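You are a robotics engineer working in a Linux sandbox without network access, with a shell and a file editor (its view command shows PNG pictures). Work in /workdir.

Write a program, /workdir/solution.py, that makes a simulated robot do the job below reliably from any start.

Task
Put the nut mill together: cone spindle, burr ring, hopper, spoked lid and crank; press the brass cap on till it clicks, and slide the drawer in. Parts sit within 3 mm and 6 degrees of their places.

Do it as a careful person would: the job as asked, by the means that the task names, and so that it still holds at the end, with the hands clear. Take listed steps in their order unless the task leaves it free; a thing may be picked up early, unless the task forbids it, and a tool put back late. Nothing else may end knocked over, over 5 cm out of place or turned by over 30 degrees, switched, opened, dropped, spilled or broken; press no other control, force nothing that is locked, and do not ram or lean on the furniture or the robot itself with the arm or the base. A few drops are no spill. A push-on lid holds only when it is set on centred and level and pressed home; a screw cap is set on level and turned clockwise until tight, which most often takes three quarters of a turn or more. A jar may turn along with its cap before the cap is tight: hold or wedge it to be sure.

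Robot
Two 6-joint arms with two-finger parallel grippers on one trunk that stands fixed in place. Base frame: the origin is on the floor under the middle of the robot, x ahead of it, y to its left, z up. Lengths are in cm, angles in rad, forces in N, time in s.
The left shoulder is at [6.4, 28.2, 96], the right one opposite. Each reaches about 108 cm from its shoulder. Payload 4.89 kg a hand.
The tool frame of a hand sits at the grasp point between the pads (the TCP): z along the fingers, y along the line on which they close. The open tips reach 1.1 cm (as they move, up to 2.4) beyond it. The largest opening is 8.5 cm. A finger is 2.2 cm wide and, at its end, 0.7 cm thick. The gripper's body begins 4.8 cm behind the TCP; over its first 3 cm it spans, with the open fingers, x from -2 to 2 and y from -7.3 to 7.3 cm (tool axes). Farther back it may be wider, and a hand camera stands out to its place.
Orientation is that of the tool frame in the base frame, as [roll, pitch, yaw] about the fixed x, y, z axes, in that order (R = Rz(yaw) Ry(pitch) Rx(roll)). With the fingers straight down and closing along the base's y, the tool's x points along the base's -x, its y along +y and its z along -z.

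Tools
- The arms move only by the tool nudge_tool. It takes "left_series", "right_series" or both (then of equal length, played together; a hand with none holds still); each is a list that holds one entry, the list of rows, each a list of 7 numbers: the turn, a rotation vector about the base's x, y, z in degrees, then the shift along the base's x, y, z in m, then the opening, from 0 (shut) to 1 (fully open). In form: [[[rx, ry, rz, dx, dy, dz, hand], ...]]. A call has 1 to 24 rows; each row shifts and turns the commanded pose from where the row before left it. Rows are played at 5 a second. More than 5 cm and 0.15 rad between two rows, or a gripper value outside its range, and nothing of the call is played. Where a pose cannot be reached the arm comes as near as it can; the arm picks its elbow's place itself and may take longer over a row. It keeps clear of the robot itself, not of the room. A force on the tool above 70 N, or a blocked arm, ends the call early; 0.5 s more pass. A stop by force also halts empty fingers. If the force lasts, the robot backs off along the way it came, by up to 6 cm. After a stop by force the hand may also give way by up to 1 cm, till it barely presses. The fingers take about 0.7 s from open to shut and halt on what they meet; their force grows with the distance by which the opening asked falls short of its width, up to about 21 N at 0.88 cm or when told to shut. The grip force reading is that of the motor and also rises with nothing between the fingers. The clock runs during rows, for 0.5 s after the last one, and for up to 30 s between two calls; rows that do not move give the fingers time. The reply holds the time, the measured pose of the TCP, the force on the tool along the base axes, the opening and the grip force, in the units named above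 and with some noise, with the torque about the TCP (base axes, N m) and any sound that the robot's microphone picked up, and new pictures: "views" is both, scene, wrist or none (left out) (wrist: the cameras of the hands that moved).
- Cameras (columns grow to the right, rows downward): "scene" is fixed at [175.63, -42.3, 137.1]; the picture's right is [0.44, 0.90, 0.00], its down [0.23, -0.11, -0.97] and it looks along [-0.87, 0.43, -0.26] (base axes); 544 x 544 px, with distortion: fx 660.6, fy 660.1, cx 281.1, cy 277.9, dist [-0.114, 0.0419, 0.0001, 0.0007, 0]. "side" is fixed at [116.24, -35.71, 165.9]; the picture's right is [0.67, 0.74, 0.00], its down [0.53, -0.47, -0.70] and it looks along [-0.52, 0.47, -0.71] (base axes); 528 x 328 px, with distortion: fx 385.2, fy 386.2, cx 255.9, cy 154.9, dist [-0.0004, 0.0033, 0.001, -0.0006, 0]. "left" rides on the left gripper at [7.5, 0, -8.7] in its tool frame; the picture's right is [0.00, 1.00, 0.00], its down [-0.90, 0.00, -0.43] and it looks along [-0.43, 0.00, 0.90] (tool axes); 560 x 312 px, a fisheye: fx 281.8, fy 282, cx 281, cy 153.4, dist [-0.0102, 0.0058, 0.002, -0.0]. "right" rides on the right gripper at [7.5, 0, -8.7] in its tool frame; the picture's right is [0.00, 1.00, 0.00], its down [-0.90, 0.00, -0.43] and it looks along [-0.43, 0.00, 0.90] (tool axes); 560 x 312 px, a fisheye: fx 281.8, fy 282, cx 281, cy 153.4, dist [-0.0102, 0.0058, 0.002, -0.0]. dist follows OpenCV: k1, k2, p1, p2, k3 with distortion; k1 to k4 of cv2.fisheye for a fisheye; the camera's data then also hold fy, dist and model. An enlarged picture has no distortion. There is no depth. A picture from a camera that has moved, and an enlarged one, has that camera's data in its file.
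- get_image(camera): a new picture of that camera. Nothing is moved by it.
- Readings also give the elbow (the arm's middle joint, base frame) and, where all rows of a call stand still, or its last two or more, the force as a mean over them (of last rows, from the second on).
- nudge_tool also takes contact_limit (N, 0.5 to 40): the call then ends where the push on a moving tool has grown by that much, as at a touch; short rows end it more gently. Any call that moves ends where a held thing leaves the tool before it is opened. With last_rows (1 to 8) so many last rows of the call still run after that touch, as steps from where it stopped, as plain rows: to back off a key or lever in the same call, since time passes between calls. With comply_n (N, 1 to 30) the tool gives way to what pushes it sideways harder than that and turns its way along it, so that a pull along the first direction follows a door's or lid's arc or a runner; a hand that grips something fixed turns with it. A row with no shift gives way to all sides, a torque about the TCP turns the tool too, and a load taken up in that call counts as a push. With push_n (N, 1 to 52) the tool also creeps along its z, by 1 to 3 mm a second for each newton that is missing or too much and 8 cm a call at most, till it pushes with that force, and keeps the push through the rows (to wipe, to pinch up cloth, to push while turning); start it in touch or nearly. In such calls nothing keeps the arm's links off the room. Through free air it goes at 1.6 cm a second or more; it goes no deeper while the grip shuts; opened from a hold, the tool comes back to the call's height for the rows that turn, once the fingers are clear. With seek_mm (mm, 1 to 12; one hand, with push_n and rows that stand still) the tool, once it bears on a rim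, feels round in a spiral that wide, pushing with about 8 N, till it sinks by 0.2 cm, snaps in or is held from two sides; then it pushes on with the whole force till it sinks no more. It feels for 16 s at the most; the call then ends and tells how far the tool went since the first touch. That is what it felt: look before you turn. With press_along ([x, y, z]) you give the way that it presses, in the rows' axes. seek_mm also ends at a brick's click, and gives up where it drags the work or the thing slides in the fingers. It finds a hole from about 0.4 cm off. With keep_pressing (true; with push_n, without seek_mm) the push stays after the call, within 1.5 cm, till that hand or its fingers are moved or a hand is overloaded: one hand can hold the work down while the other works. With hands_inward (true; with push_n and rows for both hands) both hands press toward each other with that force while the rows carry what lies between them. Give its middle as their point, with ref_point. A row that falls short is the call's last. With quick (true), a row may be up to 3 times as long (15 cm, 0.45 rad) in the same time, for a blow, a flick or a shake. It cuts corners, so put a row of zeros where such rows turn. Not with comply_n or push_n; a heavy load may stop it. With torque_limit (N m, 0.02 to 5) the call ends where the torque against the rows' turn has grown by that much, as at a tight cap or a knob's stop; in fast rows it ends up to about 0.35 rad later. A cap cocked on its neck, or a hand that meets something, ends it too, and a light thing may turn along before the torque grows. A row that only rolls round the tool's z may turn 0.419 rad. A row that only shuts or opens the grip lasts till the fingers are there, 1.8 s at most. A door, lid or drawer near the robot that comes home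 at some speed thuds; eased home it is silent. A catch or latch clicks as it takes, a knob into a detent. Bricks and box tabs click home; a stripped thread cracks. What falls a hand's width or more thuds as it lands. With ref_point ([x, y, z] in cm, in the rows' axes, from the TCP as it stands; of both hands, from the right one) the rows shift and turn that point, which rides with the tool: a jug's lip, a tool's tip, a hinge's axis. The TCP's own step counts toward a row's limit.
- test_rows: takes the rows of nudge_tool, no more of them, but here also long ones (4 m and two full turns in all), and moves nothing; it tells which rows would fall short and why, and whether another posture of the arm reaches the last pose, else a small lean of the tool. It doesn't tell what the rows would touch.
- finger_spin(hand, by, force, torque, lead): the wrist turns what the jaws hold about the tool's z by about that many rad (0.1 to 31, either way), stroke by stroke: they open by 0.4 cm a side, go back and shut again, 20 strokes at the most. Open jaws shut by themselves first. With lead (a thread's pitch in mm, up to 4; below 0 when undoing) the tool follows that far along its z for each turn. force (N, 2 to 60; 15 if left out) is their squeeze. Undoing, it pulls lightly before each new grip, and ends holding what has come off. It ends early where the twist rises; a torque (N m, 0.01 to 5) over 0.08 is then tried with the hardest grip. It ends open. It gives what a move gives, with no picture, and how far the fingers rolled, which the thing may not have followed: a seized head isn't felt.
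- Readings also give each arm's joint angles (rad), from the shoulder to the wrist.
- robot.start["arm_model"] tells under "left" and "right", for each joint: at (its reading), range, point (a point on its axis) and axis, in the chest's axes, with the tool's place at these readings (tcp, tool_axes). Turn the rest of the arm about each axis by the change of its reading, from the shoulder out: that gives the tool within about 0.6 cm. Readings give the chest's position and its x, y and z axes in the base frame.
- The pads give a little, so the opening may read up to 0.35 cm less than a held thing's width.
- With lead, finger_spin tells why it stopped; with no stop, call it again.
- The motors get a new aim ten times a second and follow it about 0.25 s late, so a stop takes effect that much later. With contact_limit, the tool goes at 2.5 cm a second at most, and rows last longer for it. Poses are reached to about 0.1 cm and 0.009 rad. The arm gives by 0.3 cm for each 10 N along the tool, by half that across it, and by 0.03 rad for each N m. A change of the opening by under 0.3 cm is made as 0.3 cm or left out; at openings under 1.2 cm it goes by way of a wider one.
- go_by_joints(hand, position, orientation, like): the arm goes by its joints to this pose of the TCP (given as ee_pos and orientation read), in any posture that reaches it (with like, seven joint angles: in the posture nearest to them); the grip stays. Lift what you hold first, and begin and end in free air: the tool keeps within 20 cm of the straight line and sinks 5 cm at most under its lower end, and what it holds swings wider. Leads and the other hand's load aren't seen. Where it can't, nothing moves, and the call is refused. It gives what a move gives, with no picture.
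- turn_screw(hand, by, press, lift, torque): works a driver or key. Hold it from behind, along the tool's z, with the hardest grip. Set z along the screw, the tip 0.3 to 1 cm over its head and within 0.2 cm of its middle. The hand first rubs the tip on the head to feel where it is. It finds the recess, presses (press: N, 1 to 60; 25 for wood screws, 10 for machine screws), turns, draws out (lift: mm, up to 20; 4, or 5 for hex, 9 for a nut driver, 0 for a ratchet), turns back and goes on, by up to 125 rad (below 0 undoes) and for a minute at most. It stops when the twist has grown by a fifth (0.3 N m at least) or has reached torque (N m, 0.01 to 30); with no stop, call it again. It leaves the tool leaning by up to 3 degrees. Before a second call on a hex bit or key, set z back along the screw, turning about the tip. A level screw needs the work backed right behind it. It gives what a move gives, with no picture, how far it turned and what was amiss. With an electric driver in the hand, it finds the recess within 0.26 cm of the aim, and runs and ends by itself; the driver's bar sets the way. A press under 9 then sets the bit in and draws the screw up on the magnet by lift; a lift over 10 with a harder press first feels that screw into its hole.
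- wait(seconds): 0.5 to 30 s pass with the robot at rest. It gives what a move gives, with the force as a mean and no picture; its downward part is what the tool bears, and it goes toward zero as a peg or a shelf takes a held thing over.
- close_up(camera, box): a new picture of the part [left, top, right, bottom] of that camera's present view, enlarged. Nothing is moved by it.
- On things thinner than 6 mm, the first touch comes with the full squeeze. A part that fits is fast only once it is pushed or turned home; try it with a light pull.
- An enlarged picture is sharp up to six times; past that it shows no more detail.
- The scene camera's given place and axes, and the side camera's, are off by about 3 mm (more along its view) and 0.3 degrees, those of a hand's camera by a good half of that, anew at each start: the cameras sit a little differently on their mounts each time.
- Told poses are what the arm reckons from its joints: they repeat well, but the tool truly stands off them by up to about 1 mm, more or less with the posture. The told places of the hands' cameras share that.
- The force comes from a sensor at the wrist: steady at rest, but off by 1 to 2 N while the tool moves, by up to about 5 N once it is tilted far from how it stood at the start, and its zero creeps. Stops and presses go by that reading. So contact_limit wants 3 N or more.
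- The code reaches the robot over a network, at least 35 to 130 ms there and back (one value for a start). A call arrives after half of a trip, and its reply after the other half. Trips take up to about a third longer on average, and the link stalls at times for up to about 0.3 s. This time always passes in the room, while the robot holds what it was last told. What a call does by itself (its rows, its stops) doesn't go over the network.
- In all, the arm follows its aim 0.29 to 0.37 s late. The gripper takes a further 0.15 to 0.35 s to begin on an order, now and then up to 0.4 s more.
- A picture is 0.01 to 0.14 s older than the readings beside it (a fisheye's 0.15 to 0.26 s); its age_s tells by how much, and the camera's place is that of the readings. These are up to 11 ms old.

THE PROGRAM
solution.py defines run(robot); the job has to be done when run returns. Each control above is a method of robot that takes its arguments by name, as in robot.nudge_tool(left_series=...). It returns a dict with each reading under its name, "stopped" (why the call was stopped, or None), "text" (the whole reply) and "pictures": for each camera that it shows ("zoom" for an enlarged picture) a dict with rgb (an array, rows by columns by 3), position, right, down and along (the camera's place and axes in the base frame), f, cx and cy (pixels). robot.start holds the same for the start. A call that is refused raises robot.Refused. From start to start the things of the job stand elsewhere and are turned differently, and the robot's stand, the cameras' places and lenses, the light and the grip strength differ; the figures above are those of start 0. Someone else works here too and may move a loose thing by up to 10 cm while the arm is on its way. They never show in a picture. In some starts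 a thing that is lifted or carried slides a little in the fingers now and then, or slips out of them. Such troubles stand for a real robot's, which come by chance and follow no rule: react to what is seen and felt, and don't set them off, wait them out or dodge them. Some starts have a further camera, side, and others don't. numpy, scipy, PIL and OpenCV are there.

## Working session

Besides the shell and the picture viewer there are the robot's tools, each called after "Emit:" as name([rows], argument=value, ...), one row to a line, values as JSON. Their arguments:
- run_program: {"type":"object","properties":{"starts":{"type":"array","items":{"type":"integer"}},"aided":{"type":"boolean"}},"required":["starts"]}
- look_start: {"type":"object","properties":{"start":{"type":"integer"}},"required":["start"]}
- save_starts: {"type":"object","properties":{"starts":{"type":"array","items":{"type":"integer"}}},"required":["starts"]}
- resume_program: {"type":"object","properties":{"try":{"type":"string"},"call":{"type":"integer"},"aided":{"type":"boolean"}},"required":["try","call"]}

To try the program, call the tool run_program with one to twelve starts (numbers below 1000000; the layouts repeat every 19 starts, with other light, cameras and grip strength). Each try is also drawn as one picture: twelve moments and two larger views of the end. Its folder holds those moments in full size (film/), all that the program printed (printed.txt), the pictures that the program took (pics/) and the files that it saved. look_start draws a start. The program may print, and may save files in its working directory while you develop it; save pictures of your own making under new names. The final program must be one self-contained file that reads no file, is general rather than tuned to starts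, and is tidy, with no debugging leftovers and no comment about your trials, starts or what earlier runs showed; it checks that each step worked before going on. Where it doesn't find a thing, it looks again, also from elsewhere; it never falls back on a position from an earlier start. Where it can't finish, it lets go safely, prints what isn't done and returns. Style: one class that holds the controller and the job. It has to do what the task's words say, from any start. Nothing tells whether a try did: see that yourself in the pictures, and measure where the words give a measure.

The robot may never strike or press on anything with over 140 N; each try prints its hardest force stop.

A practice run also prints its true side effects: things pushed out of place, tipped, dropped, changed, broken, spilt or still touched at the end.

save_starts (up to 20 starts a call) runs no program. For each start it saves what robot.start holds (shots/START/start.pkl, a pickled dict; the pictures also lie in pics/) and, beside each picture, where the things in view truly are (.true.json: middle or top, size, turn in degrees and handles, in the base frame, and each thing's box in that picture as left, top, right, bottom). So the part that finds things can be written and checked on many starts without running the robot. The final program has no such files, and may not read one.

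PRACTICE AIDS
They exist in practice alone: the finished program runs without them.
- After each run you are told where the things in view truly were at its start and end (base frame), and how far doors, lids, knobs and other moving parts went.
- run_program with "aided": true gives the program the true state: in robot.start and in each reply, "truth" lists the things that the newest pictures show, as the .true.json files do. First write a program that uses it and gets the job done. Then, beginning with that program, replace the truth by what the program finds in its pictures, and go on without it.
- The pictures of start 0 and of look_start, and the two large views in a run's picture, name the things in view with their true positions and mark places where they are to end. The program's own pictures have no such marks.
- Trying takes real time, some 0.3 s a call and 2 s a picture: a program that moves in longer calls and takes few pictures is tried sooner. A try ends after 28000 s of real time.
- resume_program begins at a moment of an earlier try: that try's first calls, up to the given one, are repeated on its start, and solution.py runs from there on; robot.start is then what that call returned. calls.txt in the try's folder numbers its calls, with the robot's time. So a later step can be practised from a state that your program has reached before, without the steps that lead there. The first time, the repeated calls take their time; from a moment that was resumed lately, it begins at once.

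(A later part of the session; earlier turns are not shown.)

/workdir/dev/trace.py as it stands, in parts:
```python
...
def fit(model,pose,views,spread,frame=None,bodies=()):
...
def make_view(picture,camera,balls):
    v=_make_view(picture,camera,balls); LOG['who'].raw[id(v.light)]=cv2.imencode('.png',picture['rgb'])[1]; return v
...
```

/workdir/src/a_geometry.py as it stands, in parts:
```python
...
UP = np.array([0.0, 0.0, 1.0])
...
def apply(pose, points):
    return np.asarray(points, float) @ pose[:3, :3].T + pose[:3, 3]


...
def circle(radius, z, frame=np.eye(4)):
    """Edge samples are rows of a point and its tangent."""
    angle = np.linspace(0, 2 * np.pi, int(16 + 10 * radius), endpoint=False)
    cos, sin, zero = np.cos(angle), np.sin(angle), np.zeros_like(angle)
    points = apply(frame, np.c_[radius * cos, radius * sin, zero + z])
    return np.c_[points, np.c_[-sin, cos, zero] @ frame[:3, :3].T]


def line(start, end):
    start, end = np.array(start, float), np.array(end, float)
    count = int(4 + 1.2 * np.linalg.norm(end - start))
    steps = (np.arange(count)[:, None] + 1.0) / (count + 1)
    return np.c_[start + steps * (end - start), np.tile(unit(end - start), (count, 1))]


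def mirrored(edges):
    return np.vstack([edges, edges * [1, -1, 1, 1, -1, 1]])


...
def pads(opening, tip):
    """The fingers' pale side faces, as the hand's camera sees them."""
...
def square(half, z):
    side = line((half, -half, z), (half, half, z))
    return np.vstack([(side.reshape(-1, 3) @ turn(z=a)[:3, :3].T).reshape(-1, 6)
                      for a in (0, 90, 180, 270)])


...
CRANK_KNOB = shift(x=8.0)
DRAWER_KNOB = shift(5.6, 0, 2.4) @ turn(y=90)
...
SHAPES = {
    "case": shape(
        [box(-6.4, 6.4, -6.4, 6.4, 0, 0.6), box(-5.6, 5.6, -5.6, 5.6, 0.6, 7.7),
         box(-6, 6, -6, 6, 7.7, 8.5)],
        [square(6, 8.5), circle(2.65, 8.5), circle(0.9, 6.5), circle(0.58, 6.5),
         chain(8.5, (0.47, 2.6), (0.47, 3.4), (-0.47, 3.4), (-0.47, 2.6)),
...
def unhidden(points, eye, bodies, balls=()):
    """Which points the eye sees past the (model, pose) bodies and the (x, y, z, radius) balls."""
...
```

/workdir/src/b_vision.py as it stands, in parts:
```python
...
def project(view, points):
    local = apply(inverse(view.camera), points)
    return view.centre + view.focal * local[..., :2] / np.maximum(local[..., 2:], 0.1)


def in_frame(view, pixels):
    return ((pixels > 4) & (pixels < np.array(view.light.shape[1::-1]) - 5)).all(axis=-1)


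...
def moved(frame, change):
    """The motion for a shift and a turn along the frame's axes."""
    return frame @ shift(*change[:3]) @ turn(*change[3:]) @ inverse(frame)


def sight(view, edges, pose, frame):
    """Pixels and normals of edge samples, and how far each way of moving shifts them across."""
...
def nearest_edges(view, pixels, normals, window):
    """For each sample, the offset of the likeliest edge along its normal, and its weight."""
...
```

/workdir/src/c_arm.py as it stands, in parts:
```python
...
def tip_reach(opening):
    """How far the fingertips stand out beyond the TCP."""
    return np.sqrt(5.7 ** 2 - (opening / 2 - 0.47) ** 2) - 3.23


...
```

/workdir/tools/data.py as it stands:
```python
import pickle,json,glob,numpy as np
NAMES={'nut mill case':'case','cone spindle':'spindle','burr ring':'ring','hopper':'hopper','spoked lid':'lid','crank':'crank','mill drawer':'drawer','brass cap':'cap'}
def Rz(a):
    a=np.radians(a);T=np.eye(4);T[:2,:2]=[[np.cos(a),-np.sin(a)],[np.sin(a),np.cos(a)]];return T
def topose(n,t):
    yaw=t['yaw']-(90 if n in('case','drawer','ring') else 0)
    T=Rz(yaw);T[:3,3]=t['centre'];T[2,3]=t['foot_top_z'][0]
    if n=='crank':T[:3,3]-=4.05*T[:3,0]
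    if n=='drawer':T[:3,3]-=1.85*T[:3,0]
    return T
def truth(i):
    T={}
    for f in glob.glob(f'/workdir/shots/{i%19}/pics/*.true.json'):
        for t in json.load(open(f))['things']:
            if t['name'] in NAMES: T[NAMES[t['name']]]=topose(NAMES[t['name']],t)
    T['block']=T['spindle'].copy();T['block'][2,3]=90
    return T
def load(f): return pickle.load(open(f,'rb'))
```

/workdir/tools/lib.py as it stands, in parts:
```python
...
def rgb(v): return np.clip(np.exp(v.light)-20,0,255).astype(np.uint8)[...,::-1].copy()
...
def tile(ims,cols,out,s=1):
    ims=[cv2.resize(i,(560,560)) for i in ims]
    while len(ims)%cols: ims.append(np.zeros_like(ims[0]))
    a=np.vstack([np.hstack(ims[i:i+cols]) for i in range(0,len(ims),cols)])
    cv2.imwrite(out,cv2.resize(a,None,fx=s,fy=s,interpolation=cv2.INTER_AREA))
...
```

Emit:
run_program(starts=[32,51], aided=true)

```text
start 32: the program ran to its end; ended at 408 s after 194 calls; force stops 0; side effects: none; picture: runs/011_start32/film.png
truly, at the start (base frame, cm): nut mill case middle [63.9, 4.7, 94.2], turned -93.0 degrees; cone spindle middle [72.0, 17.2, 97.1], turned -95.0 degrees; burr ring middle [49.4, -7.3, 91.2], turned 117.0 degrees; hopper middle [61.3, -11.8, 92.7], turned -99.0 degrees; spoked lid middle [64.8, -26.0, 91.3], turned -157.0 degrees; crank middle [56.4, 26.7, 92.0], turned -106.0 degrees; mill drawer middle [50.2, 10.2, 92.2], turned 172.0 degrees; brass cap middle [54.6, 35.9, 90.9], turned -73.0 degrees; spindle block middle [72.0, 17.2, 90.9], turned -95.0 degrees; teaspoon middle [78.5, -22.0, 90.7], turned -82.0 degrees; dried date middle [80.2, -5.6, 91.5], turned -95.0 degrees; drinking glass middle [84.5, 6.0, 95.5], turned -90.0 degrees
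truly, at the end (base frame, cm): nut mill case middle [63.9, 4.7, 94.2], turned -93.0 degrees; cone spindle middle [72.0, 17.2, 97.1], turned -95.0 degrees; burr ring middle [49.4, -7.3, 91.2], turned 117.0 degrees; hopper middle [61.3, -11.8, 92.7], turned -99.0 degrees; spoked lid middle [64.8, -26.0, 91.3], turned -157.0 degrees; crank middle [56.4, 26.7, 92.0], turned -106.0 degrees; mill drawer middle [50.2, 10.2, 92.2], turned 172.0 degrees; brass cap middle [54.6, 35.9, 90.9], turned -73.0 degrees
truly, parts that move: kitchen scale tare button slides from 0 (shut) to 2 (open) mm: -0 at the start, -0 to -0 on the way, -0 at the end
dict_keys(['case', 'spindle', 'ring', 'hopper', 'lid', 'crank', 'drawer', 'cap', 'block'])

start 51: the program ran to its end; ended at 413 s after 194 calls; force stops 0; side effects: none; picture: runs/011_start51/film.png
truly, at the start (base frame, cm): nut mill case middle [63.9, 4.7, 94.2], turned -93.0 degrees; cone spindle middle [72.0, 17.3, 97.1], turned -95.0 degrees; burr ring middle [49.4, -7.3, 91.2], turned 117.0 degrees; hopper middle [61.3, -11.8, 92.7], turned -99.0 degrees; spoked lid middle [64.8, -26.0, 91.3], turned -156.0 degrees; crank middle [56.4, 26.7, 92.0], turned -106.0 degrees; mill drawer middle [50.1, 10.2, 92.2], turned 172.0 degrees; brass cap middle [54.6, 35.9, 90.9], turned -73.0 degrees; spindle block middle [72.0, 17.3, 90.9], turned -95.0 degrees
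truly, at the end (base frame, cm): nut mill case middle [63.9, 4.7, 94.2], turned -93.0 degrees; cone spindle middle [72.0, 17.3, 97.1], turned -95.0 degrees; burr ring middle [49.4, -7.3, 91.2], turned 117.0 degrees; hopper middle [61.3, -11.8, 92.7], turned -99.0 degrees; spoked lid middle [64.8, -26.0, 91.3], turned -156.0 degrees; crank middle [56.4, 26.7, 92.0], turned -106.0 degrees; mill drawer middle [50.1, 10.2, 92.2], turned 172.0 degrees; brass cap middle [54.6, 35.9, 90.9], turned -73.0 degrees
truly, parts that move: kitchen scale tare button slides from 0 (shut) to 2 (open) mm: -0 at the start, -0 to -0 on the way, -0 at the end
dict_keys(['case', 'spindle', 'ring', 'hopper', 'lid', 'crank', 'drawer', 'cap', 'block'])
```

```bash
cd /workdir && cat > tools/metro.py <<'EOF'
exec(open('/workdir/tools/lib.py').read())
def G_circle(r,z,frame=np.eye(4)):
    def f(p):
        e=circle(r,z,frame); a=np.linspace(0,2*np.pi,len(e),endpoint=False)
        d1=np.c_[np.cos(a),np.sin(a),0*a]@frame[:3,:3].T; d2=np.tile(frame[:3,2],(len(e),1))
        e=e.copy(); e[:,:3]+=d1*p[0]+d2*p[1]; return e,d1,d2
    return (f'circ{"" if np.allclose(frame,np.eye(4)) else "*"}',(r,z),f)
def G_edges(label,val,e,dirs,d2=UP):
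    def f(p):
        d1=np.array(dirs(e),float)*np.ones((len(e),3)); D2=np.tile(d2,(len(e),1)); x=e.copy(); x[:,:3]+=d1*p[0]+D2*p[1]; return x,d1,D2
    return (label,val,f)
def outward(e):
    n=np.cross(e[:,3:],UP); return n*np.sign((n*e[:,:3]).sum(1))[:,None]
def G_sq(h,z): return G_edges('sq',(h,z),square(h,z),outward)
def G_y(y,z,x0,x1): return G_edges(f'y[{x0},{x1}]',(y,z),mirrored(line((x0,y,z),(x1,y,z))),outward)
def G_x(x,z,y0,y1): return G_edges(f'x[{y0},{y1}]',(x,z),mirrored(line((x,y0,z),(x,y1,z))),lambda e:(1,0,0))
def G_xx(x,z,y0,y1): 
    e=mirrored(line((x,y0,z),(x,y1,z))); return G_edges(f'xx[{y0},{y1}]',(x,z),np.vstack([e,e*[-1,1,1,1,1,1]]),outward)
GROUPS=dict(
 case=[G_sq(6.05,8.4),G_circle(2.65,8.5),G_circle(.9,6.5),G_circle(.58,6.5),G_circle(1.95,7.35),G_xx(.47,8.5,2.6,3.4),G_y(3.4,8.5,-.47,.47),G_sq(6.4,.1),G_sq(6.4,.55),G_x(5.6,4.85,0,5.4),G_x(5.6,5.75,0,2.8)],
 spindle=[G_circle(1.75,1.7),G_circle(.6,10.95),G_sq(.4,12.4),G_circle(.25,13.2),G_circle(.33,13.1),G_circle(.7,4.3)],
 block=[G_sq(3.2,1.7),G_sq(3.2,0.05)],
 ring=[G_circle(2.57,2.35),G_circle(2.1,2.4),G_circle(2.57,.05),G_xx(.37,1.05,2.55,3.3),G_y(3.3,1.05,-.37,.37)],
 hopper=[G_circle(4.95,5.5),G_circle(4.66,5.5),G_circle(2.65,1.25),G_circle(2.65,.15),G_circle(4.95,4.3),G_circle(4.66,4.4),G_circle(3.03,0)],
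 lid=[G_circle(5,1.1),G_circle(4,1.1),G_circle(4,0),G_circle(1.3,2.6),G_circle(.85,2.6),G_circle(.65,2.4),G_circle(5,.75)],
 crank=[G_circle(1.2,1.4),G_sq(.44,1.4),G_circle(1.2,0),G_y(.8,.4,1,7),G_circle(1.3,2.6,CRANK_KNOB)],
 cap=[G_circle(1.05,1.42),G_circle(.64,1.8),G_circle(1.05,0)],
 drawer=[G_y(3.6,3.9,-4.5,4.5),G_y(3.15,4,-4,4),G_y(3.6,0.1,-4.5,4.5),G_x(-4.55,3.9,0,3.5),G_x(-4.1,4,0,3),G_x(4.25,4,0,3),G_x(-4.55,0.1,0,3.5),G_x(4.7,4.35,0,4.4),G_x(5.6,4.35,0,4.4),G_x(5.6,.1,0,4.4),G_y(4.6,4.35,4.7,5.6),G_circle(.65,2.4,DRAWER_KNOB)])
GROUPS['pads']=[None]*4
def padgroups(o):
    w,t=o/2,tip_reach(o); sy=lambda e:np.c_[0*e[:,1],np.sign(e[:,1]),0*e[:,1]]; X=np.array([1e-3,0,0])
    return [G_edges('in',(.11,0),mirrored(line((1.1,w+.11,t-.5),(1.1,w+.11,t-3.7))),sy,X),G_edges('out',(.73,0),mirrored(line((1.1,w+.73,t-.5),(1.1,w+.73,t-3.7))),sy,X),
            G_edges('back',(-3.75,0),mirrored(line((1.1,w+.15,t-3.75),(1.1,w+.7,t-3.75))),lambda e:UP,X),G_edges('tip',(-.12,0),mirrored(line((.98,w+.15,t-.12),(.98,w+.7,t-.12))),lambda e:UP,X)]
obs=[]
for run in sys.argv[1:]:
    for f in sorted(glob.glob(run+'/m*.pkl')):
        D=load(f); v=make_view(dict(rgb=cv2.imdecode(D['jpg'],1),f=D['focal'],cx=D['centre'][0],cy=D['centre'][1]),D['camera'],D['balls'] if D['name']!='pads' else np.zeros((0,4)))
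        D['view']=v._replace(light=v.light.astype(np.float16),edges=v.edges.astype(np.float16)); D['run']=run; D['f']=f; del D['jpg']; obs.append(D)
        if D['name']=='spindle' and v.focal<1300: obs.append({**D,'name':'block'})
idx={};sig=[]
def var(key,s):
    if key not in idx: idx[key]=slice(len(sig),len(sig)+len(s)); sig.extend(s)
    return idx[key]
for i,D in enumerate(obs):
    n=D['name']; D['c']=var((D['run'],D['hand']),[.15]*3+[.2]*3); D['v']=var(D['f'],[.025]*3+[.04]*3 if n!='pads' else [1e-3]*6)
    D['p']=var((D['run'],D['hand'],n),[.3,.3,.06,.05 if n!='spindle' else .5,.05 if n!='spindle' else .5,2] if n!='pads' else [1e-3]*6)
    D['g']=[var((n,j),[.1,.1]) for j in range(len(GROUPS[n]))]
sig=np.array(sig); x=np.zeros(len(sig))
f32=lambda v:v._replace(light=v.light.astype(np.float32),edges=v.edges.astype(np.float32))
for D in obs:   # initial per-view lock
    n=D['name']; v=f32(D['view'])
    if n=='pads': D['P']=D['tool']; m=pads(D['opening'],tip_reach(D['opening'])); D['bodies']=[]
    else:
        D['P']=D['parts'][n]; D['bodies']=[(SHAPES[k],p) for k,p in D['parts'].items() if k!=n]; m=SHAPES[n]._replace(edges=np.vstack([g[2]((0,0))[0] for g in GROUPS[n]]))
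    D['m']=m; D['lock']=fit(m,D['P'],[v],(.15,.15,.1,0,0,0 if n in('pads','lid','hopper','cap') else 1),None,D['bodies']).pose
for it in range(9):
    N=np.diag(sig**-2.); b=-x/sig**2; stats={}
    for D in obs:
        n=D['name']; v=f32(D['view']); cam=D['view'].camera; e=x[D['c']]+x[D['v']]
        v=v._replace(camera=moved(cam,e)@cam); P=moved(D['P'],x[D['p']])@D['P']
        gs=padgroups(D['opening']) if n=='pads' else GROUPS[n]; D['now']=(v.camera,P,[])
        for j,g in enumerate(gs):
            E,d1,d2=g[2](x[D['g'][j]])
            if (j,it//3) not in D:
                E0=g[2]((0,0))[0]; pts=apply(P,E0[:,:3])
                D[(j,it//3)]=(in_frame(v,project(v,pts))&(unhidden(pts+0.05*UP,v.camera[:3,3],[(D['m'],P)]+D['bodies'],v.balls) if n!='pads' else True))
            ok=D[(j,it//3)]
            if ok.sum()<2: continue
            E,d1,d2=E[ok],d1[ok],d2[ok]; D['now'][2].append(E)
            px,nm,sl=sight(v,E,P,P); _,_,sc=sight(v,E,P,v.camera)
            per=np.median(np.linalg.norm(sl[:,:3],axis=1)); win=max(1.3,.025*per); slack=[3,3,2.5,2,2,1.5,1.5,1,1][it]
            if it<2:
                px2=project(D['view'],apply(D['lock'],E[:,:3])); off,w=nearest_edges(v,px2,nm,slack*win); off=off+((px2-px)*nm).sum(1)
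            else: off,w=nearest_edges(v,px,nm,slack*win)
            J=np.zeros((len(E),len(x))); J[:,D['p']]=sl; J[:,D['c']]=-sc; J[:,D['v']]=-sc; J[:,D['g'][j]]=np.c_[(sl[:,:3]*d1).sum(1),(sl[:,:3]*d2).sum(1)]
            cols=np.nonzero(np.abs(J).sum(0))[0]; Jc=J[:,cols]; W=w*min(1,12/len(E))/win**2
            N[np.ix_(cols,cols)]+=Jc.T*W@Jc; b[cols]+=Jc.T@(W*off)
            stats.setdefault((n,j),[]).append(np.c_[w,off/per])
    x+=np.linalg.solve(N,b)
sd=np.sqrt(np.diag(np.linalg.inv(N)))
for n in GROUPS:
    print(n)
    for j,g in enumerate(padgroups(4) if n=='pads' else GROUPS[n]):
        if (n,j) in stats:
            s=np.vstack(stats[(n,j)]); k=idx[(n,j)]; ok=s[:,0]>.3
            print(f'   {g[0]:14s}{g[1]} -> {g[1][0]+x[k][0]:.3f} {g[1][1]+x[k][1]:.3f}  sd {sd[k]} n {len(s)} found {ok.mean():.2f} rms {np.sqrt((s[ok,1]**2).mean()):.3f}')
for k,s in idx.items():
    if isinstance(k,tuple) and isinstance(k[1],str) and k[-1]!='pads': print(k[0][-7:],k[1:],x[s])
print('view noise',np.std([x[D['v']] for D in obs if D['name']!='pads'],axis=0))
for n in GROUPS:
    ims=[]
    for D in [D for D in obs if D['name']==n][:6]:
        v=f32(D['view'])._replace(camera=D['now'][0]); im=rgb(v)
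        for E in D['now'][2]:
            for u,w in project(v,apply(D['now'][1],E[:,:3])): cv2.circle(im,(int(round(u*16)),int(round(w*16))),12,(0,255,0),-1,cv2.LINE_AA,4)
        ims.append(im)
    tile(ims,3,f'/tmp/m_{n}.png')
EOF
time python3 tools/metro.py runs/011_start32 runs/011_start51
```

```text
case
   sq            (6.05, 8.4) -> 6.075 8.524  sd [0.   0.02] n 2220 found 0.98 rms 0.019
   circ          (2.65, 8.5) -> 2.670 8.513  sd [0.   0.02] n 1344 found 0.93 rms 0.020
   circ          (0.9, 6.5) -> 0.909 6.468  sd [0.   0.03] n 800 found 0.99 rms 0.013
   circ          (0.58, 6.5) -> 0.544 6.486  sd [0.   0.03] n 672 found 0.93 rms 0.013
   circ          (1.95, 7.35) -> 1.995 7.321  sd [0.   0.02] n 1118 found 0.96 rms 0.020
   xx[2.6,3.4]   (0.47, 8.5) -> 0.478 8.511  sd [0.   0.02] n 507 found 0.98 rms 0.013
   y[-0.47,0.47] (3.4, 8.5) -> 3.408 8.517  sd [0.   0.02] n 312 found 0.98 rms 0.017
   sq            (6.4, 0.1) -> 6.310 0.131  sd [0.02 0.1 ] n 296 found 0.99 rms 0.011
   sq            (6.4, 0.55) -> 6.446 0.689  sd [0.01 0.03] n 382 found 0.97 rms 0.016
   x[0,5.4]      (5.6, 4.85) -> 5.752 4.797  sd [0.03 0.09] n 77 found 1.00 rms 0.010
   x[0,2.8]      (5.6, 5.75) -> 5.646 5.733  sd [0.03 0.09] n 56 found 0.68 rms 0.027
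spindle
   circ          (1.75, 1.7) -> 1.753 1.434  sd [0.   0.03] n 692 found 0.88 rms 0.015
   circ          (0.6, 10.95) -> 0.559 11.034  sd [0.   0.03] n 512 found 0.95 rms 0.017
   sq            (0.4, 12.4) -> 0.379 12.420  sd [0.   0.03] n 394 found 0.95 rms 0.013
   circ          (0.25, 13.2) -> 0.250 13.264  sd [0.   0.03] n 576 found 0.98 rms 0.007
   circ          (0.33, 13.1) -> 0.349 13.152  sd [0.   0.03] n 608 found 0.97 rms 0.008
   circ          (0.7, 4.3) -> 0.701 4.610  sd [0.   0.03] n 392 found 0.92 rms 0.018
block
   sq            (3.2, 1.7) -> 3.179 1.860  sd [0.   0.04] n 260 found 0.97 rms 0.014
   sq            (3.2, 0.05) -> 3.168 0.058  sd [0.03 0.1 ] n 16 found 1.00 rms 0.010
ring
   circ          (2.57, 2.35) -> 2.587 2.274  sd [0.   0.03] n 645 found 0.98 rms 0.006
   circ          (2.1, 2.4) -> 2.101 2.399  sd [0.   0.03] n 584 found 0.99 rms 0.005
   circ          (2.57, 0.05) -> 2.582 -0.014  sd [0.   0.03] n 205 found 0.96 rms 0.013
   xx[2.55,3.3]  (0.37, 1.05) -> 0.375 1.058  sd [0.   0.03] n 181 found 0.99 rms 0.011
   y[-0.37,0.37] (3.3, 1.05) -> 3.287 1.075  sd [0.   0.03] n 112 found 1.00 rms 0.006
hopper
   circ          (4.95, 5.5) -> 4.956 5.507  sd [0.01 0.03] n 1026 found 0.94 rms 0.007
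   circ          (4.66, 5.5) -> 4.680 5.512  sd [0.01 0.03] n 980 found 0.87 rms 0.009
   circ          (2.65, 1.25) -> 2.662 1.196  sd [0.   0.03] n 672 found 0.91 rms 0.011
   circ          (2.65, 0.15) -> 2.659 0.136  sd [0.01 0.03] n 472 found 0.87 rms 0.017
   circ          (4.95, 4.3) -> 4.950 4.281  sd [0.01 0.04] n 192 found 0.90 rms 0.010
   circ          (4.66, 4.4) -> 4.600 4.306  sd [0.01 0.03] n 586 found 0.82 rms 0.007
lid
   circ          (5, 1.1) -> 5.002 1.090  sd [0.01 0.03] n 1054 found 0.98 rms 0.007
   circ          (4, 1.1) -> 3.997 1.094  sd [0.   0.03] n 896 found 0.96 rms 0.009
   circ          (1.3, 2.6) -> 1.302 2.593  sd [0.   0.03] n 464 found 0.97 rms 0.006
   circ          (0.85, 2.6) -> 0.835 2.606  sd [0.   0.03] n 384 found 0.87 rms 0.007
   circ          (0.65, 2.4) -> 0.651 2.416  sd [0.   0.03] n 260 found 1.00 rms 0.003
   circ          (5, 0.75) -> 5.020 0.759  sd [0.01 0.03] n 306 found 0.99 rms 0.009
crank
   circ          (1.2, 1.4) -> 1.212 1.489  sd [0.   0.03] n 448 found 0.99 rms 0.018
   sq            (0.44, 1.4) -> 0.440 1.484  sd [0.   0.03] n 320 found 1.00 rms 0.010
   circ          (1.2, 0) -> 1.223 0.184  sd [0.   0.04] n 162 found 0.94 rms 0.013
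   y[1,7]        (0.8, 0.4) -> 0.698 0.502  sd [0.   0.03] n 343 found 0.92 rms 0.012
   circ*         (1.3, 2.6) -> 1.240 2.302  sd [0.   0.03] n 222 found 0.75 rms 0.018
cap
   circ          (1.05, 1.42) -> 1.049 1.467  sd [0.   0.04] n 416 found 1.00 rms 0.005
   circ          (0.64, 1.8) -> 0.599 1.870  sd [0.   0.04] n 352 found 0.95 rms 0.004
   circ          (1.05, 0) -> 1.048 0.073  sd [0.   0.04] n 204 found 0.99 rms 0.008
drawer
   y[-4.5,4.5]   (3.6, 3.9) -> 3.596 3.849  sd [0.01 0.03] n 444 found 0.88 rms 0.018
   y[-4,4]       (3.15, 4) -> 3.122 3.851  sd [0.   0.03] n 414 found 0.91 rms 0.011
   y[-4.5,4.5]   (3.6, 0.1) -> 3.519 0.141  sd [0.04 0.09] n 56 found 0.95 rms 0.020
   x[0,3.5]      (-4.55, 3.9) -> -4.712 3.804  sd [0.04 0.03] n 256 found 0.86 rms 0.023
   x[0,3]        (-4.1, 4) -> -4.248 3.814  sd [0.04 0.03] n 224 found 0.75 rms 0.021
   x[0,3]        (4.25, 4) -> 4.297 3.439  sd [0.04 0.03] n 219 found 0.47 rms 0.028
   x[0,4.4]      (4.7, 4.35) -> 4.650 3.907  sd [0.04 0.03] n 280 found 0.67 rms 0.030
   x[0,4.4]      (5.6, 4.35) -> 5.730 3.951  sd [0.04 0.03] n 279 found 0.37 rms 0.023
   x[0,4.4]      (5.6, 0.1) -> 5.822 0.048  sd [0.05 0.1 ] n 29 found 0.93 rms 0.011
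   y[4.7,5.6]    (4.6, 4.35) -> 4.613 4.526  sd [0.01 0.03] n 150 found 0.55 rms 0.024
pads
   in            (0.11, 0) -> 0.080 0.000  sd [0.  0.1] n 168 found 0.64 rms 0.019
   out           (0.73, 0) -> 0.734 0.000  sd [0.  0.1] n 168 found 0.63 rms 0.018
   back          (-3.75, 0) -> -3.652 0.000  sd [0.01 0.1 ] n 96 found 0.62 rms 0.021
   tip           (-0.12, 0) -> -0.002 0.000  sd [0.01 0.1 ] n 96 found 0.66 rms 0.023
start32 ('left',) [ 0.04 -0.02  0.26  0.04  0.18 -0.12]
start32 ('left', 'drawer') [ 0.15  0.06 -0.45 -0.   -0.04  0.33]
start32 ('left', 'crank') [-0.02 -0.04  0.01 -0.    0.    0.1 ]
start32 ('left', 'cap') [-0.04 -0.07  0.02  0.    0.    0.  ]
start32 ('left', 'spindle') [-0.11 -0.01  0.02  0.02  0.06  2.79]
start32 ('left', 'block') [-0.12 -0.01 -0.    0.    0.   -0.01]
start32 ('left', 'case') [ 0.04 -0.04  0.01 -0.01  0.02  0.  ]
start32 ('right',) [ 0.06  0.04 -0.19  0.2   0.14  0.01]
start32 ('right', 'case') [-0.02 -0.16 -0.04 -0.    0.04  0.03]
start32 ('right', 'ring') [ 0.06  0.14 -0.04 -0.01 -0.    0.27]
start32 ('right', 'hopper') [-0.16 -0.01 -0.04  0.01  0.02 -0.01]
start32 ('right', 'lid') [-0.1  -0.11 -0.01 -0.01  0.01 -0.01]
start51 ('left',) [ 0.1   0.07  0.08  0.12 -0.23 -0.04]
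start51 ('left', 'drawer') [ 0.19 -0.09 -0.17 -0.02  0.06  0.58]
start51 ('left', 'crank') [-0.05  0.01  0.05 -0.01  0.03  0.17]
start51 ('left', 'cap') [-0.06 -0.01  0.04  0.01  0.01 -0.  ]
start51 ('left', 'spindle') [-0.05  0.07  0.08  0.11  0.26  3.4 ]
start51 ('left', 'block') [-0.05  0.06  0.06  0.    0.01  0.3 ]
start51 ('left', 'case') [-0.01 -0.07  0.08 -0.04  0.04  0.16]
start51 ('right',) [ 0.37 -0.07  0.12 -0.13 -0.2  -0.31]
start51 ('right', 'case') [ 0.24 -0.02  0.02 -0.01  0.01  0.34]
start51 ('right', 'ring') [-0.21  0.12 -0.    0.   -0.01  0.6 ]
start51 ('right', 'hopper') [-0.03 -0.23 -0.02  0.01  0.01  0.01]
start51 ('right', 'lid') [ 0.14 -0.14  0.02  0.01 -0.    0.01]
view noise [0.03 0.03 0.02 0.02 0.02 0.01]
real	3m48.437s
user	3m11.794s
sys	0m37.694s
```

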